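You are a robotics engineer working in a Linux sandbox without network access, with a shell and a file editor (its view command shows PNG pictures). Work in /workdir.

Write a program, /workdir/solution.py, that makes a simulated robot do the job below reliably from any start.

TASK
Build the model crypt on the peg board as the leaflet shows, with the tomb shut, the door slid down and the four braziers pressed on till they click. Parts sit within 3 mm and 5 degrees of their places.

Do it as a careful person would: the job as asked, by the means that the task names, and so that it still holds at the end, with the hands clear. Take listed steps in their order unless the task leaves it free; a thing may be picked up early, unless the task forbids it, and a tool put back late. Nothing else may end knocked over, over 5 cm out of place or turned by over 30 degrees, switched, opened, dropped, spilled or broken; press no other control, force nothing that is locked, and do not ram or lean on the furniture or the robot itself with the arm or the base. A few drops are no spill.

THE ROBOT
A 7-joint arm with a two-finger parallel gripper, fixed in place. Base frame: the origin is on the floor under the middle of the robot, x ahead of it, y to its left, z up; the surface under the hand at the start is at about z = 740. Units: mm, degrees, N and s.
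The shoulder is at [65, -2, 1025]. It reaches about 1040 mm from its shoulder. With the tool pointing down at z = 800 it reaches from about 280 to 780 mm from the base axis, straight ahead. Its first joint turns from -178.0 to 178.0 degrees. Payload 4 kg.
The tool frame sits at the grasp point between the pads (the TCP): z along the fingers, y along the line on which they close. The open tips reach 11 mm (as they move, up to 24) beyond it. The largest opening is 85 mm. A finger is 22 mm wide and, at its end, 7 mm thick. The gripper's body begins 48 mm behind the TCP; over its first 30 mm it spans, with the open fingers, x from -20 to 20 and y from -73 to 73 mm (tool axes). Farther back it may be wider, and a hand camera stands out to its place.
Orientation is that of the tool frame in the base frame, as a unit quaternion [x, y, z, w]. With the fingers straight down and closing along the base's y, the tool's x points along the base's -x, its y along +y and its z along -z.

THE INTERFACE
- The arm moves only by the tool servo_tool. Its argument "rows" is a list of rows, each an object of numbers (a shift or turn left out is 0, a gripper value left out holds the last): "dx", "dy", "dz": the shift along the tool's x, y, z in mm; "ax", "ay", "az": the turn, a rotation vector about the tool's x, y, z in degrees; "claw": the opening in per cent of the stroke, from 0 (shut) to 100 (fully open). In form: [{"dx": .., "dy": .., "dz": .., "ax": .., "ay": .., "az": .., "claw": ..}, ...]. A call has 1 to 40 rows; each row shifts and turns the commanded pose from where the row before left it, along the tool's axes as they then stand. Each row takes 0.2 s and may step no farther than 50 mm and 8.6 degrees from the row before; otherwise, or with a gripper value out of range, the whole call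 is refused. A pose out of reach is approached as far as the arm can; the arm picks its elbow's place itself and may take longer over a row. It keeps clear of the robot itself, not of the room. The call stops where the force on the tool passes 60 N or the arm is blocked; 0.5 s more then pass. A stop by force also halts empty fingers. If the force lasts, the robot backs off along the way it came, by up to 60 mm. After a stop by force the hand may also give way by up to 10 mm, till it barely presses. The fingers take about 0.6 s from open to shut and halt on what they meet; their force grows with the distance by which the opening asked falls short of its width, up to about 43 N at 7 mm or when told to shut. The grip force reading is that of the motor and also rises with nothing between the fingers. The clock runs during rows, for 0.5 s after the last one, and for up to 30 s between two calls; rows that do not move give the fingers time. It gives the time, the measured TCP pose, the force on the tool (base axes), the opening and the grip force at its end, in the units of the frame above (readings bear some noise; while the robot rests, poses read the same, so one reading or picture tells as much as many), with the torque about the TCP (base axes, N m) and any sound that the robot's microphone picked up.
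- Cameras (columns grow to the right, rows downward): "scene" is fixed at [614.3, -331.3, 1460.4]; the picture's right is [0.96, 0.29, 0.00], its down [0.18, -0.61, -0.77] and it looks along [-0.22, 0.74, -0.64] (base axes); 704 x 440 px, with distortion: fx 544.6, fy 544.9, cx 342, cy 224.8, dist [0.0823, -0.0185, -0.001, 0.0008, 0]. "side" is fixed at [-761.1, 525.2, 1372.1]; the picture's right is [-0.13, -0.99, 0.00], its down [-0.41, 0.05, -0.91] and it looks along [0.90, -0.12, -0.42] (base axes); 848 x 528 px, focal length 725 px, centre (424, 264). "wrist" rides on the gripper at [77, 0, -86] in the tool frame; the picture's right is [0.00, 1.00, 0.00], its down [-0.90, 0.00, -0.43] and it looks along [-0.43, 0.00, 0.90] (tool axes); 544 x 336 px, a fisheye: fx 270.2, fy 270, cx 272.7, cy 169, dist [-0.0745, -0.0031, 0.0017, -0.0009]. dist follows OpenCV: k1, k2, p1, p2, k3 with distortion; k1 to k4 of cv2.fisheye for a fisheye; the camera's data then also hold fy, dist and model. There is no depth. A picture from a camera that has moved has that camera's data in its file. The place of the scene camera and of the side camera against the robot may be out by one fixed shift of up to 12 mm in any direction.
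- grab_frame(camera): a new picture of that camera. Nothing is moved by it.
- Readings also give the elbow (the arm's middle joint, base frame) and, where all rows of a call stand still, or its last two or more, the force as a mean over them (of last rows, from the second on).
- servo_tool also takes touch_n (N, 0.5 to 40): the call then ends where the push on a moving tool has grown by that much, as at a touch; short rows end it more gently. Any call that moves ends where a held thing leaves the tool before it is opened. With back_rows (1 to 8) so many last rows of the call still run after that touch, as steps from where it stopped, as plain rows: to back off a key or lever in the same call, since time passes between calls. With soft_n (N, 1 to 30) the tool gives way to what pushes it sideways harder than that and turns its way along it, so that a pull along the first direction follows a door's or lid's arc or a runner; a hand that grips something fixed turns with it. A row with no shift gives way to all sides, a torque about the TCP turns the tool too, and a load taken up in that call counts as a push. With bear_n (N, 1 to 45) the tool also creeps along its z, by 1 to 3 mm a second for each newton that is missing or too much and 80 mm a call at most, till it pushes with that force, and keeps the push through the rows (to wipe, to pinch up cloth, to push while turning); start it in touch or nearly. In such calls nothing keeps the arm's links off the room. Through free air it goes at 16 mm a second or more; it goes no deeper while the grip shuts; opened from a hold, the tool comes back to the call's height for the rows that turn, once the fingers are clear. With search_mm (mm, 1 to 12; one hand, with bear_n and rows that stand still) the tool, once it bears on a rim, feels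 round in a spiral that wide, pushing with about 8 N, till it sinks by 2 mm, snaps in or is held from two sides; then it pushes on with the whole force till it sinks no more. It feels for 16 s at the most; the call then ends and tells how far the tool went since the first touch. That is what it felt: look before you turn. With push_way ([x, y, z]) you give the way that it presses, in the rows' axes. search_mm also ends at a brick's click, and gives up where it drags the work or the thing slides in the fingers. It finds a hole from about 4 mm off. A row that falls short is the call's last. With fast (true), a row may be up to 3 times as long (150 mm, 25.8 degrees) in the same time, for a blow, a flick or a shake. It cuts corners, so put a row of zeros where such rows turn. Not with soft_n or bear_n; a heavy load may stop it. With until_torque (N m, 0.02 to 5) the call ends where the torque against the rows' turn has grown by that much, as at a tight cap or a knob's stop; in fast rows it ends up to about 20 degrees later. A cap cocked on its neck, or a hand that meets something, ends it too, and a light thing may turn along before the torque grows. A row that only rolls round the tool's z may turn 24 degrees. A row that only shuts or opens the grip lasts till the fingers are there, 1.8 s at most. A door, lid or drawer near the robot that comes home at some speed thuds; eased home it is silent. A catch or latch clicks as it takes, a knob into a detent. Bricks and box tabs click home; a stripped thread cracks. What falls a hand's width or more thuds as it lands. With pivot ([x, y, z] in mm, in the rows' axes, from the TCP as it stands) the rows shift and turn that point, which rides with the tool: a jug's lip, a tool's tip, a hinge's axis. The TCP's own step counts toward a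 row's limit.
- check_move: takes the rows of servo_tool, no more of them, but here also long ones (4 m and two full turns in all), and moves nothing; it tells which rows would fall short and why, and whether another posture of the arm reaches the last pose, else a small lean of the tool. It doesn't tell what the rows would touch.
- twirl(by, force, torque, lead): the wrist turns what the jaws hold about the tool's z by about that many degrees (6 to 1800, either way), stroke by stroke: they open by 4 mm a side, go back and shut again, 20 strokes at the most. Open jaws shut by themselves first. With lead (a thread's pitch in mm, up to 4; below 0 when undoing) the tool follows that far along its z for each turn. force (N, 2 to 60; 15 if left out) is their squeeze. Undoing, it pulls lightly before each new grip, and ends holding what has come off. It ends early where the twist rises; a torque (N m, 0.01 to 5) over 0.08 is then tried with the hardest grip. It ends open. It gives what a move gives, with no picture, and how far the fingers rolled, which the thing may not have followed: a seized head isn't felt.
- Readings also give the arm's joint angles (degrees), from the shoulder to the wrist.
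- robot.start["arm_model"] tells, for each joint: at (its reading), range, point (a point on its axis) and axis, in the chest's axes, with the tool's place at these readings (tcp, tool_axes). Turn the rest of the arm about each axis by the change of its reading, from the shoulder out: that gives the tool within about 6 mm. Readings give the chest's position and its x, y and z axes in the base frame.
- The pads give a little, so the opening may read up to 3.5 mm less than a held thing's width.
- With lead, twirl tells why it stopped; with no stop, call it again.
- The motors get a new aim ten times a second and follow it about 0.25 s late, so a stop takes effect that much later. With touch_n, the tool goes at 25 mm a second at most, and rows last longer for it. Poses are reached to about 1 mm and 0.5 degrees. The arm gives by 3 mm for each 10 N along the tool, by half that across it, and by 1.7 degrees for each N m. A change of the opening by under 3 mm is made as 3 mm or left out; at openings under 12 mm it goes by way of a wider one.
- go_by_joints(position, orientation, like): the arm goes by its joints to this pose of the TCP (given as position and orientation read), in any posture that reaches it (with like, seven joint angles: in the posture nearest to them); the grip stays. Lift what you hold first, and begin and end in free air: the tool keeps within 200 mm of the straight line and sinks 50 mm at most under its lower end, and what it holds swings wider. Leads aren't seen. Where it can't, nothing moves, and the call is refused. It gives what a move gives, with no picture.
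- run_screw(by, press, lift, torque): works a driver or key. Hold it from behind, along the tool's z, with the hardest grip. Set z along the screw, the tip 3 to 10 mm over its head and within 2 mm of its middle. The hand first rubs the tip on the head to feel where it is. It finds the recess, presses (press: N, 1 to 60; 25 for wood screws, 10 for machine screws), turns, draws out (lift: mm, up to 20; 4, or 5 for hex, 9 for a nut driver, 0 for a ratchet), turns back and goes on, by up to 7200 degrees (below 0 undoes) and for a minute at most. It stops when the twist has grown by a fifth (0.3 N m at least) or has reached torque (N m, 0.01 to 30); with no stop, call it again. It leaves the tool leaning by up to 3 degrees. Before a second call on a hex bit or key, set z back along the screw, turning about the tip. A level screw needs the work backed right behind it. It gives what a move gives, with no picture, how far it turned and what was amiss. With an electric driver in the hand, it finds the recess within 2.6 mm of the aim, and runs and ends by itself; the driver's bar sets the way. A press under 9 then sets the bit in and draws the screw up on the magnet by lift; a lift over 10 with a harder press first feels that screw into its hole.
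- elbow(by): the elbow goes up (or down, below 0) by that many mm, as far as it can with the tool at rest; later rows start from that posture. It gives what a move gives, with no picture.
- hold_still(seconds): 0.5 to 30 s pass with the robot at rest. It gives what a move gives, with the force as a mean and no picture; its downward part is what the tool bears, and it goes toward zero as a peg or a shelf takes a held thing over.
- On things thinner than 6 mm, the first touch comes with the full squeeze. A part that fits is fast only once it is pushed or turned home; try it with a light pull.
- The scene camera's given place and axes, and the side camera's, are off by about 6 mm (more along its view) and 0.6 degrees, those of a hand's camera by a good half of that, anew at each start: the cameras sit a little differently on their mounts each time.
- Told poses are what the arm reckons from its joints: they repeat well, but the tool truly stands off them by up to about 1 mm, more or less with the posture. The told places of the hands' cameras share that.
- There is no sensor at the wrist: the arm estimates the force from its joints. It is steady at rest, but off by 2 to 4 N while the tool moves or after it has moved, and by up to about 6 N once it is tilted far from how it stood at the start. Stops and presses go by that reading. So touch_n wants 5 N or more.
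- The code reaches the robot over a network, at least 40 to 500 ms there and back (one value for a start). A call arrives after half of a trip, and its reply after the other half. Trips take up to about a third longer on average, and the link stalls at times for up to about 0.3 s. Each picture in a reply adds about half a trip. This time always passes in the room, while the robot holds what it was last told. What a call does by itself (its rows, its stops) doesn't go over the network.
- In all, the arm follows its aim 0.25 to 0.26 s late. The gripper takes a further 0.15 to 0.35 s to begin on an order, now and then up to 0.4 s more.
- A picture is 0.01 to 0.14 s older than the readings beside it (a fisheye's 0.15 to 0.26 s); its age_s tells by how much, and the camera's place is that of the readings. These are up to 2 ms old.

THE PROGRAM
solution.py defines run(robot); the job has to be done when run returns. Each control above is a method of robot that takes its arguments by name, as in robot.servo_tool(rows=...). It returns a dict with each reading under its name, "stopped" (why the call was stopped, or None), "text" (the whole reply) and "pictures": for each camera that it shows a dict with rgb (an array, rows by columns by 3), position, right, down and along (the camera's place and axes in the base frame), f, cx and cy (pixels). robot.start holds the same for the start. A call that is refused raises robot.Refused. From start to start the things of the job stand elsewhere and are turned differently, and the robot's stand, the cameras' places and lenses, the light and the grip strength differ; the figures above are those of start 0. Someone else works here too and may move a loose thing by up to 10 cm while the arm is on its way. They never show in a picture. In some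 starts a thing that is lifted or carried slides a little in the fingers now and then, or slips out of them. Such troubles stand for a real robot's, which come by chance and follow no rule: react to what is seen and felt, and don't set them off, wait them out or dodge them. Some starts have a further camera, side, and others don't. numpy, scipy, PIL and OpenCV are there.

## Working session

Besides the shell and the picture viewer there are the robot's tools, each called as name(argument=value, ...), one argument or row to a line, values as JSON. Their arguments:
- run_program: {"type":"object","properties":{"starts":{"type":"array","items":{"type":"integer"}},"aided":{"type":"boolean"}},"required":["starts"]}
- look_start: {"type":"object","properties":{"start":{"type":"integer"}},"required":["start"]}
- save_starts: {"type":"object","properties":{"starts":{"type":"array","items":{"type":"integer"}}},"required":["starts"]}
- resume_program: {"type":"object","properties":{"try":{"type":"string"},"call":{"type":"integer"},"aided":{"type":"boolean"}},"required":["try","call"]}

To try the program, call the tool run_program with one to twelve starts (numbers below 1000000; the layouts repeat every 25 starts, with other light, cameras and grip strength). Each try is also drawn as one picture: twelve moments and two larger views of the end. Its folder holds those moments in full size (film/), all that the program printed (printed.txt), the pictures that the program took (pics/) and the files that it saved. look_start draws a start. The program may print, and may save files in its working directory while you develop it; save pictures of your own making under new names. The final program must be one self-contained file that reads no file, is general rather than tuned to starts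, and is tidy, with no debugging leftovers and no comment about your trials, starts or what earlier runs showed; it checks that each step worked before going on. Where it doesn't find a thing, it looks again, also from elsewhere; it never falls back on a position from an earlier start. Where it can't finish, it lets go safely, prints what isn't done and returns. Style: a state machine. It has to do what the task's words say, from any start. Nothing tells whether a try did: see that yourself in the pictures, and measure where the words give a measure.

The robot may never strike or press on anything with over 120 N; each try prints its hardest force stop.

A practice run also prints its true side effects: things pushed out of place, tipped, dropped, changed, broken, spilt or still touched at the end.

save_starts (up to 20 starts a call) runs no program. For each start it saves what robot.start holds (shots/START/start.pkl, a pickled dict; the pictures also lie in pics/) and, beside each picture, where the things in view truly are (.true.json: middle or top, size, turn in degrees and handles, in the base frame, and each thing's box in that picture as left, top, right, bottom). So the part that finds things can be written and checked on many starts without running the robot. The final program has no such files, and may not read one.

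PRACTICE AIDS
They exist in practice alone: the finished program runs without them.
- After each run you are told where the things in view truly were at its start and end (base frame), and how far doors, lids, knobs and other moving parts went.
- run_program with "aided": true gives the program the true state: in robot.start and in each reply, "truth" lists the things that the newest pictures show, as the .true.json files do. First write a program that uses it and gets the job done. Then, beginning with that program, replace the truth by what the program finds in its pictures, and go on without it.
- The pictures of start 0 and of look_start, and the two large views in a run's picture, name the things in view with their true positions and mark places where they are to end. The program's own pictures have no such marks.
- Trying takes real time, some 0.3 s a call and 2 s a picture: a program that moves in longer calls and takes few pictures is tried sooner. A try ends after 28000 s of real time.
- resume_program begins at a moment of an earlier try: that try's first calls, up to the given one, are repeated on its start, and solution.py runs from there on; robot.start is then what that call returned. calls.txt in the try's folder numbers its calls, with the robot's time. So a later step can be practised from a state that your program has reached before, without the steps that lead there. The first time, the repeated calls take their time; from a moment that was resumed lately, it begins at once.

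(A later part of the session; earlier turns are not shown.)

```bash
cd /workdir; cat src/15_hand.py src/20_view.py src/30_board.py src/35_track.py
```

```text
# ---------------------------------------------------------------- the hand and the arm

CAMERA = pose(77, 0, -86, pitch=-25.45)    # in the tool's frame; it looks along its z
FULLY_OPEN = 85.0
PALM = block((-20, 20), (-40, 40), (-80, -48))
HOUSING = [PALM, block((-42, 42), (-42, 42), (-150, -78)),
           block((40, 98), (-20, 20), (-125, -72)), block((0, 90), (-50, 50), (-185, -135)),
           block((-74, -38), (-19, 19), (-130, -76)), block((-49, 49), (-35, 35), (-365, -140)),
           block((-35, 35), (-49, 49), (-365, -140)), block((-75, 75), (-75, 75), (-365, -255))]
SHOULDER = np.array([60.0, 0.0, 1024.8])
UPPER_ARM, FOREARM, HAND = 420.8, 314.3, 309.5

# The joints but the third, which stays near zero: the range that is used, and how wide its uneasy ends are.
LOWEST_JOINTS = np.array([-60, -60, 16, -100, 15, -162])
HIGHEST_JOINTS = np.array([150, 120, 138, 100, 110, 162])
UNEASY = np.array([10, 10, 20, 40, 15, 45])
BENT_BACK = 50.0    # the strain of a wrist that bends upward from the forearm


def bearing(point):
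    """The direction in which the shoulder sees a point."""
    return np.degrees(np.arctan2(point[1] - SHOULDER[1], point[0] - SHOULDER[0]))


def remoteness(points):
    """How far out from the shoulder a point lies, or each of many."""
    return np.linalg.norm(points[..., :2] - SHOULDER[:2], axis=-1)


def around_shoulder(radius, direction, z):
    return np.r_[SHOULDER[:2] + radius * pose(yaw=direction)[:2, 0], z]


def tip_reach(opening):
    """How far the finger tips stand out beyond the grasp point."""
    return np.sqrt(57.15 ** 2 - (opening / 2 - 4.9) ** 2) - 33.0


@functools.lru_cache(maxsize=None)
def finger_solids(opening):
    """Pads, their carriers and the links of both fingers, in the tool's frame."""
    face, tip = opening / 2, tip_reach(opening)
    solids = []
    for side in (-1, 1):
        for width, inner, outer, back, front in ((11, 0, 7.5, 38, 0), (13.5, 3, 14, 45, 19), (19.5, 1, 15, 58, 37),
                                                 (14, 10, 33, 60, 36)):
            solids.append(block((-width, width), (side * (face + inner), side * (face + outer)),
                                (tip - back, tip - front), 'black'))
        solids.append(block((-20, 20), (side * 8, side * (62 + opening / 8)), (-95, tip - 56), 'black'))
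    return solids


@functools.lru_cache(maxsize=None)
def hand_boxes(opening):
    return Boxes.join([Boxes.around(finger_solids(opening)), Boxes.around(HOUSING, 3)])


@functools.lru_cache(maxsize=None)
def hand_corners(opening):
    corners = hand_boxes(opening).corners()
    return corners[ConvexHull(corners).vertices]


def tool_pose(joints):
    swing, lift, bend, twist, flex, roll = joints
    return pose(*SHOULDER, yaw=swing, pitch=lift) @ pose(z=UPPER_ARM, pitch=bend) \
        @ pose(z=FOREARM, yaw=-twist, pitch=flex) @ pose(z=HAND, yaw=180 - roll)


def joints_for(tools):
    """The joint angles for one tool pose or for many, with the elbow up."""
    def corner(a, b, opposite):
        return np.arccos(np.clip((a ** 2 + b ** 2 - opposite ** 2) / (2 * a * b), -1, 1))

    wrist = tools[..., :3, 3] - HAND * tools[..., :3, 2] - SHOULDER
    span = np.linalg.norm(wrist, axis=-1)
    swing = np.arctan2(wrist[..., 1], wrist[..., 0])
    lift = np.arccos(wrist[..., 2] / span) - corner(UPPER_ARM, span, FOREARM)
    bend = np.pi - corner(UPPER_ARM, FOREARM, span)
    forearm = Rotation.from_euler('ZY', np.stack([swing, lift + bend], -1)).as_matrix()
    hand = np.swapaxes(forearm, -1, -2) @ tools[..., :3, :3]
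    twist = -np.arctan2(hand[..., 1, 2], hand[..., 0, 2])
    flex = np.arccos(np.clip(hand[..., 2, 2], -1, 1))
    roll = np.arctan2(hand[..., 2, 1], hand[..., 2, 0])
    joints = np.degrees(np.stack([swing, lift, bend, twist, flex, roll], -1))
    bent_back = (joints * [1, 1, 1, 1, -1, 1] + [180, 180, 180, 0, 180, 0]) % 360 - 180
    return np.where(np.abs(joints[..., 3:4]) > HIGHEST_JOINTS[3], bent_back, joints)


def strain(tools):
    """Zero for tool poses that the arm reaches with ease, more near its limits, infinite beyond them."""
    joints = joints_for(tools)
    bent_back, joints[..., 4] = joints[..., 4] < 0, np.abs(joints[..., 4])
    spare = np.minimum(joints - LOWEST_JOINTS, HIGHEST_JOINTS - joints) / UNEASY
    return np.where(spare.min(-1) < 0, np.inf, np.sum(np.clip(1 - spare, 0, 1) ** 2, -1) + BENT_BACK * bent_back)


def leaned(tool):
    """The tool pose, leaning about its grasp point as far as it takes to bring the wrist within reach."""
    radial = pose(*tool[:3, 3], yaw=bearing(tool[:3, 3]))
    for lean in np.arange(0, 45, 0.5):
        result = radial @ pose(pitch=-lean) @ inverse(radial) @ tool
        if joints_for(result)[2] >= LOWEST_JOINTS[2]:
            break
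    return result


def raised(tool, height):
    """The tool pose drawn back as steeply upward as it can be with no shift along the closing line."""
    return leaned(pose(*height * unit([0, 0, 1] - tool[2, 1] * tool[:3, 1])) @ tool)


# ---------------------------------------------------------------- seeing

MAT_COLOUR = np.float32([66, 110, 91])
BLOOM = 1.35    # pixels by which an edge spreads to its darker side, per unit of log brightness


def colour_features(rgb):
    red, green, blue = np.moveaxis(np.log(np.float32(rgb) + 8), -1, 0)
    return np.stack([red - green, blue - green, green - np.log(MAT_COLOUR[1] + 8)], -1)


def likeness(features, material):
    mean, spread = MATERIALS[material]
    return np.exp(-0.5 * np.sum(((features - mean) / spread) ** 2, -1))


def camera_pose(picture):
    frame = pose(*picture['position'])
    axes = np.transpose([picture[name] for name in ('right', 'down', 'along')])
    frame[:3, :3] = Rotation.from_matrix(axes).as_matrix()
    return frame


class View:
    """A picture of the hand's fisheye camera, with its colours balanced on the mat."""

    def __init__(self, picture, tool, opening, correction):
        self.focal = np.array([picture['f'], picture['fy']])
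        self.middle = np.array([picture['cx'], picture['cy']])
        self.lens = np.r_[np.asarray(picture['dist'])[::-1], 1.0]
        self.told, self.tool = camera_pose(picture), tool
        self.correct(correction)

        rgb = np.float32(picture['rgb'])
        red, green, blue = cv2.split(rgb)
        sure = (red < 0.75 * green) & (blue < green) & (blue > 0.6 * green) & (green > 30)
        rgb = rgb * MAT_COLOUR / np.median(rgb[sure], 0) if sure.sum() > 1000 else rgb
        red, green, blue = cv2.split(rgb)
        self.warmth = red - blue
        self.light = np.log(0.3 * red + 0.6 * green + 0.1 * blue + 8)
        self.green = green - 0.6 * red - 0.4 * blue
        self.matness = np.minimum(self.green / 0.31, (green - red) / 0.4) / (green + 12)

        mat = np.uint8(self.matness > 0.45)
        self.into_mat = cv2.distanceTransform(mat, cv2.DIST_L2, 3) - cv2.distanceTransform(1 - mat, cv2.DIST_L2, 3)
        self.colour = colour_features(rgb)
        self.before_mat = grown(hull_of(blobs(mat, 4000) or [mat]), -6)
        self.contrast = np.linalg.norm(np.gradient(cv2.GaussianBlur(self.colour, (0, 0), 1), axis=(0, 1)), axis=(0, 3))

        rows, columns = np.indices(red.shape)
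        inside = np.hypot(columns - self.middle[0], rows - self.middle[1]) < 0.97 * self.focal[0]
        self.open = np.float32(inside & (self.mask(finger_solids(opening) + [PALM], tool, 2) == 0))

    def correct(self, correction):
        self.pose = self.told @ correction
        self.origin = self.pose[:3, 3]

    def project(self, points):
        local = (np.asarray(points) - self.origin) @ self.pose[:3, :3]
        radius = np.hypot(local[..., 0], local[..., 1]) + 1e-9
        angle = np.minimum(np.arctan2(radius, local[..., 2]), 1.7)
        scale = angle * np.polyval(self.lens, angle ** 2) / radius
        return local[..., :2] * scale[..., None] * self.focal + self.middle

    def project_grid(self, points):
        """The pixels for a fine, even grid of points, filled in from a coarser one."""
        coarse = cv2.resize(points, None, fx=0.25, fy=0.25, interpolation=cv2.INTER_AREA)
        return cv2.resize(np.float32(self.project(coarse)), points.shape[1::-1])

    def rays(self, pixels):
        flat = (np.asarray(pixels, float) - self.middle) / self.focal
        angle = radius = np.linalg.norm(flat, axis=-1) + 1e-9
        for _ in range(6):
            angle = radius / np.polyval(self.lens, angle ** 2)
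        local = np.concatenate([flat * (np.sin(angle) / radius)[..., None], np.cos(angle)[..., None]], -1)
        return local @ self.pose[:3, :3].T

    @staticmethod
    def sample(image, pixels):
        """The image's values at a list or a grid of pixel places; zero outside it."""
        grid = np.float32(pixels if pixels.ndim == 3 else pixels[None])
        values = cv2.remap(image, grid[..., 0], grid[..., 1], cv2.INTER_LINEAR)
        return values if pixels.ndim == 3 else values[0]

    def shows(self, points):
        """Whether the points lie in the picture and clear of the fingers."""
        return self.sample(self.open, self.project(points)) > 0.99

    def mask(self, solids, frame, grow=0):
        """The pixels that the posed solids cover, grown or shrunk by some pixels."""
        image = np.zeros(self.green.shape, np.uint8)
        origin = apply(inverse(frame), self.origin)
        for solid in solids:
            ring = self.project(apply(frame, solid.rim(origin, max(1.0, solid.radius / 40))[0]))
            cv2.fillPoly(image, [np.int32(np.round(ring * 8))], 1, shift=3)
        kernel = cv2.getStructuringElement(cv2.MORPH_ELLIPSE, (2 * abs(grow) + 1,) * 2)
        return (cv2.dilate if grow > 0 else cv2.erode)(image, kernel)

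    def hide(self, solids, frame):
        """Leaves a posed thing out of the picture, like the fingers."""
        self.open = self.open * (1 - self.mask(solids, frame, 4))

    def faces(self, solids, frame, most):
        """Up to so many pixels within a posed thing, with the point and the solid that each shows."""
        pixels = np.argwhere(self.mask(solids, frame, -1) * self.open)[:, ::-1]
        pixels = pixels[::len(pixels) // most + 1]
        rays = self.rays(pixels)
        depth, number = cast(solids, frame, self.origin, rays)
        hit = np.isfinite(depth)
        return pixels[hit], self.origin + rays[hit] * depth[hit, None], number[hit]

    def outline(self, solids, frame, spacing):
        """The outline of a posed thing: points in its own frame, their pixels and outward normals."""
        origin = apply(inverse(frame), self.origin)
        points, outward = (np.concatenate(c) for c in zip(*(solid.rim(origin, spacing) for solid in solids)))
        free = np.isinf(cast(solids, np.eye(4), origin, unit(points + outward - origin))[0])
        points, outward = points[free], outward[free]
        pixels = self.project(apply(frame, points))
        return points, pixels, unit(self.project(apply(frame, points + 0.2 * outward)) - pixels)

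    def mat_edges(self, pixels, normals, reach):
        """How far out along each normal the mat begins (nan if not within reach), and where it can be seen."""
        offsets = np.arange(-2 * np.ceil(reach) - 6, 2 * np.ceil(reach) + 7) / 2
        grid = pixels[:, None] + offsets[:, None] * normals[:, None]
        mat, green, clear = self.sample(self.matness, grid) > 0.4, self.sample(self.green, grid), \
            self.sample(self.open, grid) > 0.99
        begins = ~mat[:, 5:-7] & mat[:, 6:-6] & ~mat[:, 2:-10] & mat[:, 9:-3] & clear[:, :-12] & clear[:, 12:]
        nearest = np.where(begins, np.abs(offsets[6:-6]), np.inf).argmin(1)
        each = np.arange(len(pixels))
        window = green[each[:, None], nearest[:, None] + np.arange(12)]
        inner, outer = window[:, :2].mean(1), window[:, -2:].mean(1)
        rise = np.clip((window - inner[:, None]) / np.maximum(outer - inner, 1)[:, None], -0.2, 1.2)
        found = offsets[nearest + 11] + 0.25 - 0.5 * rise.sum(1)
        light = self.sample(self.light, pixels[:, None] + (found[:, None] + [-2.2, 2.2])[..., None] * normals[:, None])
        found -= BLOOM * (light[:, 0] - light[:, 1])
        middle = len(offsets) // 2
        return np.where(begins[each, nearest] & (outer - inner > 6), found, np.nan), \
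            clear[:, middle - 6] & clear[:, middle + 6]


Fit = namedtuple('Fit', 'pose share doubt')
FLAT = np.array([4.0, 4.0, 0, 0, 0, 8.0])    # the freedom of a thing that lies on the table


def fit_outline(views, solids, frame, freedom, reaches=(5, 2.5, 1.5, 1.2), pivot=None, spacing=2.0):
    """Moves a thing till its outline lies on the edge of the mat in all views.

    freedom tells how far it may plausibly shift and turn in the axes of pivot. The result has
    the share of the visible outline that matched, and the doubt left in each of those six ways.
    """
    pivot = pose(*frame[:3, 3]) if pivot is None else pivot
    base, freedom, state = inverse(pivot) @ frame, np.asarray(freedom, float), np.zeros(6)
    loose = np.flatnonzero(freedom)
    share, doubt = 0.0, freedom.copy()
    for reach in reaches:
        matches, visible = [], 0
        for view in views:
            scale = view.focal[0] / np.linalg.norm(frame[:3, 3] - view.origin)
            points, pixels, normals = view.outline(solids, frame, spacing)
            offsets, clear = view.mat_edges(pixels, normals, max(reach * scale, 1.5))
            good = np.isfinite(offsets)
            matches.append((view, points[good], (pixels + offsets[:, None] * normals)[good], normals[good]))
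            visible += clear.sum()

        def misses(vector):
            placed = pivot @ to_pose(vector) @ base
            return np.concatenate([np.sum((view.project(apply(placed, points)) - targets) * normals, 1)
                                   for view, points, targets, normals in matches])

        for _ in range(3):
            miss = misses(state)
            if len(miss) < 8:
                return Fit(frame, 0.0, freedom)
            slopes = np.transpose([misses(state + 0.01 * np.eye(6)[k]) - miss for k in loose]) / 0.01
            weights = 0.5 / (1 + (miss / max(0.6, 0.4 * reach)) ** 2)
            normal = slopes.T @ (slopes * weights[:, None]) + np.diag(freedom[loose] ** -2)
            state[loose] -= np.linalg.solve(normal, slopes.T @ (miss * weights) + state[loose] / freedom[loose] ** 2)
        frame = pivot @ to_pose(state) @ base
        share = np.sum(np.abs(misses(state)) < 1.5) / max(visible, 1)
        doubt[loose] = np.sqrt(np.diag(np.linalg.inv(normal)))
    return Fit(frame, share, doubt)


def surface(view, image, frame, half, step):
    """An image resampled on a square in the x-y plane of a pose, with the square's x and y."""
    axis = np.arange(-half, half + step / 2, step)
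    x, y = np.meshgrid(axis, axis)
    return view.sample(image, view.project(apply(frame, np.stack([x, y, 0 * x], -1)))), x, y


def peg_pixels(view, board):
    """The pegs that a view shows well, and the pixels at which it shows them."""
    found = []
    for peg in PEGS:
        frame = board @ pose(*peg)
        ray = view.origin - frame[:3, 3]
        if np.linalg.norm(ray) > 560 or unit(ray)[2] < 0.7:
            continue
        for half in (22, 14):
            patch, x, y = surface(view, view.warmth, frame, half, 0.5)
            ground, top = np.percentile(patch, [40, 97])
            weights = np.clip(((patch - ground) / max(top - ground, 15) - 0.3) / 0.4, 0, 1) + 1e-9
            frame = frame @ pose(np.average(x, weights=weights), np.average(y, weights=weights))
        if 100 < weights.sum() / 4 < 280 and surface(view, view.open, frame, 12, 2)[0].min() > 0.99:
            found.append((peg, view.project(frame[:3, 3])))
    return np.reshape([f[0] for f in found], (-1, 3)), np.reshape([f[1] for f in found], (-1, 2))


def calibrate(views, board):
    """Finds from the pegs both how the camera sits on its mount and where the board is.

    Returns the camera's correction and the board's pose, or None if the pegs don't agree. The board's
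    wider margin tells the side of the doorstep.
    """
    state = np.zeros(10)
    expected = np.array([5, 5, 5, 0.6, 0.6, 0.6, 20, 20, 0.1, 10])

    def misses(vector):
        placed, parts = board @ pose(*vector[6:]), [0.3 * vector / expected]
        for view, (pegs, pixels) in zip(views, seen):
            view.correct(to_pose(vector[:6]))
            parts.append((view.project(apply(placed, pegs)) - pixels).ravel())
        return np.concatenate(parts)

    for _ in range(2):
        seen = [peg_pixels(view, board @ pose(*state[6:])) for view in views]
        state = least_squares(misses, state, loss='soft_l1', f_scale=0.3).x
        miss = np.abs(misses(state)[10:])
    if sum(len(pegs) >= 4 for pegs, _ in seen) < 4 or np.median(miss) > 0.6:
        return None
    turns = [board @ pose(*state[6:]) @ pose(yaw=yaw) for yaw in QUARTERS]
    return to_pose(state[:6]), max(turns, key=lambda f: fit_outline(views, BOARD[:1], f, FLAT / 5, (2,)).share)


class Appearance:
    """How a part looked as it was gripped, for telling later how it sits in the fingers."""

    def __init__(self, view, solids, frame, others=()):
        pixels, points, _ = view.faces(solids, frame, 2500)
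        for thing in others:
            depth = cast(thing.solids, thing.pose, view.origin, unit(points - view.origin))[0]
            in_front = depth > np.linalg.norm(points - view.origin, axis=1)
            pixels, points = pixels[in_front], points[in_front]
        self.points, self.first_down = apply(inverse(frame), points), -view.tool[2, :3]
        self.patches = np.unique(pixels // 14 @ [1, 1000], return_inverse=True)[1]
        self.colours = view.colour[pixels[:, 1], pixels[:, 0]]

    def details(self, colours, weights):
        """Colours less the mean of their patch, which leaves out the shading that comes and goes."""
        means = np.transpose([np.bincount(self.patches, weights * channel) for channel in colours.T])
        means /= np.bincount(self.patches, weights)[:, None] + 1e-6
        return unit(((colours - means[self.patches]) * weights[:, None]).ravel())

    def difference(self, view, frame):
        pixels = view.project(apply(frame, self.points))
        weights = view.sample(view.open, pixels)
        return self.details(view.sample(view.colour, pixels), weights) - self.details(self.colours, weights)

    def match(self, view, frame):
        """The correlation between the view and how the part should look at a pose."""
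        if len(self.points) < 30 or view.shows(apply(frame, self.points)).mean() < 0.4:
            return 0.0
        return 1 - 0.5 * np.sum(self.difference(view, frame) ** 2)

    def follow(self, view, grasp, opening, swing):
        """The grasp that the view shows, and how well it matches. The part may have sunk or swung since the last."""
        down = -view.tool[2, :3]
        pads = pose(z=tip_reach(opening) - 8, pitch=np.degrees(np.arctan2(down[0], down[2])))
        aside = 16 * self.first_down @ pads[:3, 0]
        least, most = np.array([min(aside, -2), -1, -1, -swing]), np.array([max(aside, 2), 1, 16, swing])

        def slid(vector):
            return pads @ pose(*vector[:3], pitch=vector[3]) @ inverse(pads) @ inverse(grasp)

        def misses(vector):
            return np.r_[self.difference(view, view.tool @ slid(vector)), vector * (0.04, 0.2, 0.012, 0.008)]

        def refined(start):
            vector = least_squares(lambda v: misses(v - 100), start + 100, bounds=(least + 100, most + 100),
                                   diff_step=0.002, max_nfev=15).x - 100
            return self.match(view, view.tool @ slid(vector)), tuple(vector)

        best = refined(np.zeros(4))
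        if best[0] < 0.8:
            starts = np.array(list(itertools.product(np.arange(least[0] + 1, most[0]), [0], range(15),
                                                     np.linspace(-0.8, 0.8, 7) * swing)))
            order = np.argsort([-self.match(view, view.tool @ slid(start)) for start in starts])
            other = max(refined(starts[k]) for k in order[:4])
            best = other if other[0] > best[0] + 0.1 else best
        return inverse(slid(best[1])), best[0]
```

```bash
cd /workdir; cat src/40_survey.py src/45_world.py
```

```text
# ---------------------------------------------------------------- surveying the table

CELL, MAP_CORNER, MAP_SIZE = 2.0, np.array([-350.0, -450.0]), 780
EMPTY_STAND_QUALITY = 0.38    # up to this the bare stand fits the door in its stand
LEAFLET_LEAN, LEAFLET_SECTION = 27.0, ((0, 0), (0, 315), (178, 91))


def best_views(views, point, count):
    """The nearest views that show a point well."""
    around = point + 20 * np.array([(1, 1, 0), (1, -1, 0), (-1, 1, 0), (-1, -1, 0)])
    return sorted((v for v in views if v.shows(around).all()), key=lambda v: np.linalg.norm(v.origin - point))[:count]


def brightness(views, points):
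    return np.mean([view.sample(view.light, view.project(points)) for view in views])


def colour_agreement(view, solids, frame):
    """From 0 to 1, how well a view shows the colours that a posed thing should have."""
    pixels, _, number = view.faces(solids, frame, 400)
    features = view.colour[pixels[:, 1], pixels[:, 0]]
    materials = np.array([s.material for s in solids])[number]
    names = np.unique(materials)
    if not len(names):
        return 0.0
    return np.average([likeness(features[materials == name], name).mean() for name in names],
                      weights=[np.sqrt(np.sum(materials == name)) for name in names])


def judge(views, solids, frame):
    """How much outline a posed thing explains in the views, and from 0 to 1 how well it fits them."""
    length = matched = agreement = 0.0
    mirrors_mat = any(solid.material == 'black' for solid in solids)
    for view in views:
        rings = cv2.findContours(view.mask(solids, frame), cv2.RETR_LIST, cv2.CHAIN_APPROX_NONE)[0]
        if rings:
            columns, rows = np.concatenate(rings)[:, 0].T
            weights = view.open[rows, columns] * np.linalg.norm(frame[:3, 3] - view.origin) / view.focal[0]
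            offsets = view.into_mat[rows, columns]
            beyond_mat = ~view.before_mat[rows, columns] & (offsets < -2.2)
            weights[beyond_mat] *= 0.6
            weights[mirrors_mat & (offsets > 1.5) & (view.colour[rows, columns, 2] < -0.45)] = 0
            length += weights.sum()
            matched += weights @ np.where(beyond_mat, np.clip(view.contrast[rows, columns] / 0.04 - 1, -0.5, 1),
                                          np.exp(-(offsets / 2.2) ** 4) - 2.0 * (offsets > 2.5))
        agreement += colour_agreement(view, solids, frame) / len(views)
    return matched * agreement, matched * agreement / max(length, 1)


def floor_turned_right(views, frame):
    """Of a floor tile's four quarter turns, the one whose small stones lie where the views show them."""
    turns = [frame @ pose(yaw=yaw) for yaw in QUARTERS]
    return min(turns, key=lambda turned: brightness(views, apply(turned, FLOOR_JOINTS)))


def to_cells(points):
    return (np.asarray(points)[..., :2] - MAP_CORNER) / CELL


def footprint(solids, frame, shape, corner=MAP_CORNER):
    """The cells of a map that lie under a posed thing."""
    image = np.zeros(shape, np.uint8)
    for solid in solids:
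        ring = cv2.convexHull(np.float32((apply(frame, solid.corners)[:, :2] - corner) / CELL))
        cv2.fillConvexPoly(image, np.int32(np.round(ring * 8)), 1, shift=3)
    return image


def grown(mask, by):
    """A mask of the map, grown (or shrunk, below zero) by some mm."""
    kernel = cv2.getStructuringElement(cv2.MORPH_ELLIPSE, (2 * int(abs(by) / CELL) + 1,) * 2)
    return (cv2.dilate if by > 0 else cv2.erode)(np.uint8(mask), kernel) > 0


def blobs(mask, least_area):
    """The connected pieces of a mask, the largest first."""
    count, labels, stats, _ = cv2.connectedComponentsWithStats(np.uint8(mask))
    areas = stats[:, cv2.CC_STAT_AREA] * CELL ** 2
    return [labels == k for k in sorted(range(1, count), key=lambda k: -areas[k]) if areas[k] >= least_area]


def hull_of(masks):
    """The mask of the convex hull round some masks."""
    image = np.uint8(np.any(masks, 0))
    return cv2.fillConvexPoly(image, cv2.convexHull(cv2.findNonZero(image)), 1) if image.any() else image


class Stencil:
    """A thing's footprint at all turns, for finding where it fills a piece of the map."""

    def __init__(self, solids, rest, step):
        self.rest, self.kernels = rest, {}
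        self.half = int(max(np.hypot(*apply(rest, s.corners)[:, :2].T).max() for s in solids) / CELL) + 4
        for yaw in range(0, 360, step):
            inside = footprint(solids, pose(yaw=yaw) @ rest, (2 * self.half + 1,) * 2, -self.half * CELL) > 0
            core, ring = grown(inside, -2), grown(inside, 4) & ~inside
            self.kernels[yaw] = np.float32(core / max(core.sum(), 1) - 0.5 * ring / ring.sum())

    def placings(self, blob):
        left, top, width, height = cv2.boundingRect(np.uint8(blob))
        patch = np.pad(np.float32(blob[top:top + height, left:left + width]), self.half)
        found, chosen = [], []
        for yaw, kernel in self.kernels.items():
            _, fill, _, (column, row) = cv2.minMaxLoc(cv2.matchTemplate(patch, kernel, cv2.TM_CCORR))
            found.append((fill, yaw, *(MAP_CORNER + CELL * np.array([left + column, top + row]))))
        for fill, yaw, x, y in sorted(found, reverse=True):
            if fill > 0.68 and all(abs((yaw - other + 180) % 360 - 180) > 50 for _, _, other in chosen):
                chosen.append((x, y, yaw))
        return [pose(x, y, yaw=yaw) @ self.rest for x, y, yaw in chosen]


def best_part(views, guesses):
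    """Of some guessed parts, the one that explains the views best once it is fitted; None if none fits."""
    best, best_score = None, 0.0
    for guess in guesses:
        frame = fit_outline(views[:3], guess.solids, guess.pose, FLAT, (5, 3), spacing=3).pose
        score, quality = judge(views, guess.solids, frame)
        if quality > 0.2 and score > best_score:
            best, best_score = Part(guess.kind, frame, quality, views), score
    if best and best.kind == 'floor' and best.pose[2, 2] > 0.9:
        best.pose = floor_turned_right(views[:3], best.pose)
    return best


def seen_closely(view, part, kinds):
    """A part as a close view shows it, or None. A standing tile's kind and quarter turn are judged anew."""
    seen = best_part([view], [part])
    if seen and part.views and part.kind in TILES and part.pose[2, 2] > 0.99:
        guesses = [Part(kind, seen.pose @ pose(yaw=yaw)) for kind in TILES if kind in kinds for yaw in QUARTERS]
        seen = best_part([view], [max(guesses, key=lambda guess: judge([view] * 3 + part.views, guess.solids,
                                                                       guess.pose)[0])])
    return seen and Part(seen.kind, seen.pose)


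def unexplained(view, things, points):
    """Which of the points on the table the view shows as neither mat nor one of the things."""
    known = np.zeros(view.open.shape, np.uint8)
    for thing in things:
        known |= view.mask(thing.solids, thing.pose)
    strange = np.float32(view.into_mat < 0) * view.open * (1 - cv2.dilate(known, np.ones((7, 7))))
    return view.sample(strange, view.project_grid(points)) > 0.5


class Survey:
    """What a set of views shows of the table: the bare mat, and what stands on it."""

    def __init__(self, views, table):
        self.views, self.table = views, table
        x, y = np.meshgrid(*(start + CELL * np.arange(MAP_SIZE) for start in MAP_CORNER))
        self.points = np.stack([x, y, np.full_like(x, table + 5)], -1, dtype=np.float32)
        self.mat, steepest, self.colour = np.zeros(x.shape, bool), np.zeros(x.shape), np.zeros_like(self.points)
        for view in views:
            pixels = view.project_grid(self.points)
            steep = unit(np.float32(view.origin) - self.points)[..., 2] * (view.sample(view.open, pixels) > 0.99)
            self.mat |= (steep > 0.6) & (view.sample(view.into_mat, pixels) > 0.9)
            better = steep > steepest
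            self.colour[better], steepest[better] = view.sample(view.colour, pixels)[better], steep[better]
        self.top = hull_of(blobs(self.mat, 50000)[:1] or [self.mat])
        self.taken = grown(self.top, -6) & ~self.mat

    def cover(self, thing, margin=6):
        return grown(footprint(thing.solids, thing.pose, self.mat.shape), margin)

    def board(self):
        """A rough pose for the middle of the peg board's top, true but for quarter turns; or None."""
        dark = self.taken & grown(grown(likeness(self.colour, 'board') > 0.3, 16), -16)
        stencil = Stencil([block((-94, 94), (-94, 94), (-1, 0))], pose(z=self.table + BOARD_HEIGHT), 3)
        for blob in blobs(grown(grown(dark, -10), 10), 20000):
            for frame in stencil.placings(blob):
                return frame
        return None

    def leaflets(self, facing):
        """The leaflets, as wedges that lean back from the straight white edges that face the robot."""
        paper = (self.colour[..., 2] > 0.3) & (self.colour[..., 1] > -0.2)
        ahead = np.int32(np.round(3 * pose(yaw=facing)[1::-1, 0]))
        edge = self.taken & grown(self.mat, 2) & np.roll(self.mat, ahead, (0, 1)) & np.roll(paper, -ahead, (0, 1))
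        points, found = self.points[edge & np.roll(self.taken, -5 * ahead, (0, 1))], []
        while len(points) > 50:
            lines = []
            for yaw in facing + np.arange(-40, 40, 0.5):
                depth = np.sort(points @ pose(yaw=yaw)[:3, 0])
                counts = np.searchsorted(depth, depth + 4) - np.arange(len(depth))
                lines.append((counts.max(), yaw, depth[counts.argmax()] + 2))
            _, yaw, depth = max(lines)
            frame = pose(yaw=yaw) @ pose(depth, 0, self.table)
            behind, along, _ = apply(inverse(frame), points).T
            line = np.sort(along[np.abs(behind) < 4])
            between = apply(frame, [(15, middle, 0) for middle in (line[1:] + line[:-1]) / 2])
            bare = View.sample(np.float32(self.mat), to_cells(between)) > 0.5
            run = max(np.split(line, np.flatnonzero((np.diff(line) > 90) | bare & (np.diff(line) > 10)) + 1), key=len)
            if len(run) < 40:
                break
            wedge = Solid([(x, y, z) for x, z in LEAFLET_SECTION for y in (run[0] - 9, run[-1] + 9)], 'stone')
            found.append(Thing([wedge], frame @ pose(pitch=LEAFLET_LEAN), 6))
            points = points[(behind < -8) | (along < run[0] - 20) | (along > run[-1] + 20)]
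        return found

    def walls(self, facing):
        """Boxes that stand for whatever lies beyond the far edges of the mat."""
        frames = [pose(z=self.table, yaw=facing + turn) for turn in range(-40, 41, 5)]
        return [Boxes(frame @ pose((self.points[self.top > 0] @ frame[:3, 0]).max() + 130), (100, 2000, 2000))
                for frame in frames]

    def card(self):
        """The area of the large, flat sheets of card."""
        area = np.zeros_like(self.mat)
        for blob in blobs(grown(grown(self.taken & (likeness(self.colour, 'wood') > 0.3), -4), 4), 10000):
            area |= grown(grown(blob, 12), -6)
        return area

    def parts(self, area, rests):
        """The parts found within an area of the map, the surest first."""
        stencils = [(kind, Stencil(Part(kind, rest).solids, pose(z=self.table) @ rest, 6)) for kind, rest in rests]
        parts, pieces = [], blobs(area, 100) if rests else []
        while pieces:
            blob = pieces.pop()
            views = best_views(self.views, self.points[blob].mean(0), 6)
            guesses = (Part(kind, frame) for kind, stencil in stencils for frame in stencil.placings(blob))
            part = best_part(views, guesses) if views else None
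            if part:
                parts.append(part)
                area = area & ~self.cover(part)
                pieces += blobs(grown(grown(blob & area, -2), 2), 100)
        return sorted(parts, key=lambda part: -part.quality)

    def unmoved(self, parts):
        """Those parts of an earlier survey that show as well as before at their places."""
        pairs = [(best_part(best_views(self.views, old.place, 6), [old]), old) for old in parts if old.views]
        return [new for new, old in pairs
                if new and new.quality > 0.8 * old.quality and distance(new.pose, old.pose)[0] < 3]

    def beyond(self, area, things):
        """That much of an area as isn't merely hidden behind the things."""
        return area & np.any([unexplained(view, things, self.points) for view in self.views], 0)

    def columns(self, area, material='stone', height=None):
        """Upright blocks over an area of the map, as high as the views leave room for."""
        things = []
        for blob in blobs(area, 40):
            points = self.points[blob]
            squares = np.int32((points[:, :2] - points[:, :2].min(0)) // 70) @ [1, 1000]
            for square in np.unique(squares):
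                cells = points[squares == square]
                (x, y), (length, width), yaw = cv2.minAreaRect(cells[:, :2].copy())
                top = height or self.height_over(cells[::len(cells) // 60 + 1])
                solid = block((-length / 2 - 2, length / 2 + 2), (-width / 2 - 2, width / 2 + 2), (0, top), material)
                things.append(Thing([solid], pose(x, y, self.table, yaw), 3 + max(top - 100, 0) / 10))
        return things

    def height_over(self, cells):
        levels = np.arange(5, 300, 5)
        points = cells[:, None] + levels[:, None] * [0, 0, 1]
        free = np.zeros(points.shape[:2], bool)
        free[:, -1] = True
        for view in self.views:
            pixels = view.project(points)
            free |= (view.sample(view.into_mat, pixels) > 0.9) & (view.sample(view.open, pixels) > 0.99)
        return 5.0 + levels[free.argmax(1).max()]


class World:
    """All that is known of the table: the crypt so far, the loose parts, and whatever is in the way."""

    def __init__(self, table):
        self.table, self.board = table, None
        self.placed, self.built = {}, {}    # the poses of all parts that were built in, and of those still there
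        self.loose, self.leaflets, self.clutter, self.walls = [], [], [], []
        self.fixtures = []    # the clutter that is known not to be a part of the kit
        self.top = self.bare = np.zeros((MAP_SIZE, MAP_SIZE), bool)

    def crypt(self):
        if self.board is None:
            return []
        return [Thing(BOARD, self.board, 0)] + [Thing(SOLIDS[slot.kind], self.board @ frame, 0)
                                                for slot, frame in self.built.items()]

    def crypt_solids(self):
        """The solids of the board and of all that is built on it, in the board's frame."""
        return BOARD + [Solid(apply(frame, solid.corners), solid.material)
                        for slot, frame in self.built.items() for solid in SOLIDS[slot.kind]]

    def things(self, but=()):
        return [t for t in self.crypt() + self.loose + self.leaflets + self.clutter if t not in but]

    def obstacles(self, but=(), floor=-20.0, caution=1.0):
        """Boxes round all things but some, round the table up to some height above it, and behind the table."""
        table = Boxes(pose(z=self.table + floor - 100), (2000, 2000, 100))
        return Boxes.join([table] + self.walls + [thing.boxes(caution) for thing in self.things(but)])

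    def needed(self):
        """How many parts of each kind are still to be built in."""
        return Counter(slot.kind for slot in SLOTS if slot not in self.built)

    def missing(self):
        """How many of those haven't been found."""
        return self.needed() - Counter(part.kind for part in self.loose)

    def follow_board(self, views):
        """Follows the small shifts of the board; tells whether the views show it about where it was."""
        fit = fit_outline(views, self.crypt_solids(), self.board, (3, 3, 2, 0, 0, 1), (7, 4, 2, 1.2), spacing=4)
        if fit.share > 0.8:
            self.board = pose(z=self.board[2, 3] - fit.pose[2, 3]) @ fit.pose
        return fit.share > 0.55

    def find_moved_board(self, survey):
        """Looks for the board anew after it has been pushed away."""
        rough = survey.board()
        if rough is not None:
            rough = min((rough @ pose(yaw=yaw) for yaw in QUARTERS), key=lambda frame: distance(frame, self.board)[1])
            fit = fit_outline(best_views(survey.views, rough[:3, 3], 4), self.crypt_solids(), rough, 2 * FLAT,
                              (14, 8, 4, 2, 1.2), spacing=4)
            if fit.share > 0.55:
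                self.board = fit.pose

    def presence(self, views):
        """For each filled slot, from 0 to 1 how plainly the views show its part. The lid vouches for the tomb."""
        solids = self.crypt_solids()
        owners = [None] * len(BOARD) + [TOMB if solid.material == 'cream' else slot
                                        for slot in self.built for solid in SOLIDS[slot.kind]]
        shown = [(view, *view.faces(solids, self.board, 12000)[::2]) for view in views]
        colours = np.concatenate([view.colour[pixels[:, 1], pixels[:, 0]] for view, pixels, _ in shown])
        mat = np.concatenate([view.into_mat[pixels[:, 1], pixels[:, 0]] > 1 for view, pixels, _ in shown])
        numbers = np.concatenate([number for _, _, number in shown])
        presence = {}
        for slot in self.built:
            material = TELLING_MATERIALS.get(slot.kind, 'stone')
            own = np.isin(numbers, [k for k, solid in enumerate(solids)
                                    if owners[k] == slot and solid.material == material])
            presence[slot] = np.mean(likeness(colours[own], material) - 4 * mat[own]) if own.sum() > 20 else 1.0
        return presence

    def take_in(self, survey):
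        """Replaces what was known of the loose things by what a survey shows."""
        self.leaflets = survey.leaflets(bearing(self.board[:3, 3])) or self.leaflets
        card = survey.card()
        area = survey.taken & ~card
        for thing in self.leaflets + self.crypt()[:1]:
            area &= ~survey.cover(thing)
        self.loose, self.clutter = survey.unmoved(self.loose if self.fixtures else []), []
        for part in self.loose:
            area &= ~survey.cover(part)
        for rests, least_quality in ((USUAL_RESTS, 0.5), (USUAL_RESTS + FALLEN_RESTS, 0.24)):
            area = survey.beyond(area, self.things())
            for part in survey.parts(area, [(kind, rest) for kind, rest in rests if kind in self.missing()]):
                others = Boxes.join([thing.boxes(0) for thing in self.crypt() + self.loose])
                sure = part.quality > least_quality and not (part.in_stand and part.quality < EMPTY_STAND_QUALITY)
                if sure and part.kind in self.missing() and part.boxes(0).gap(others) > -2.5:
                    self.loose.append(part)
                    area &= ~survey.cover(part)
        area = grown(grown(survey.beyond(area, self.things()), -2), 2)
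        self.clutter = survey.columns(area) + survey.columns(card, 'wood', 6)
        if not self.missing():
            self.fixtures = list(self.clutter)
        self.walls = survey.walls(bearing(self.board[:3, 3]))
        self.top = grown(survey.top, -6)
        self.bare = survey.mat & self.top
        for part in self.loose:
            self.bare |= survey.cover(part)

    def novelties(self):
        """The places of the clutter that stands apart from all fixtures, the bulkiest first."""
        new = [thing for thing in self.clutter if all(thing.boxes().gap(old.boxes()) > 0 for old in self.fixtures)]
        return [thing.place[:2] for thing in sorted(new, key=lambda thing: -thing.solids[0].radius)]

    def take_in_stray(self, stray):
        """Adds a stray to the loose parts, in place of the clutter that it was taken for."""
        self.clutter = self.fixtures + [thing for thing in self.clutter if thing.boxes().gap(stray.boxes()) > 0]
        self.loose.append(stray)

    def disturbed(self, view, place):
        """Whether the view shows something new on the mat near a place."""
        axis = np.arange(-131, 132, CELL)
        x, y = np.meshgrid(place[0] + axis, place[1] + axis)
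        points = np.stack([x, y, np.full_like(x, self.table)], -1)
        bare = View.sample(np.float32(grown(self.bare, -4)), to_cells(points)) > 0.99
        bare &= unit(view.origin - points)[..., 2] > 0.55
        return bool(blobs(grown(bare & unexplained(view, self.things(), points), -2), 100))
```

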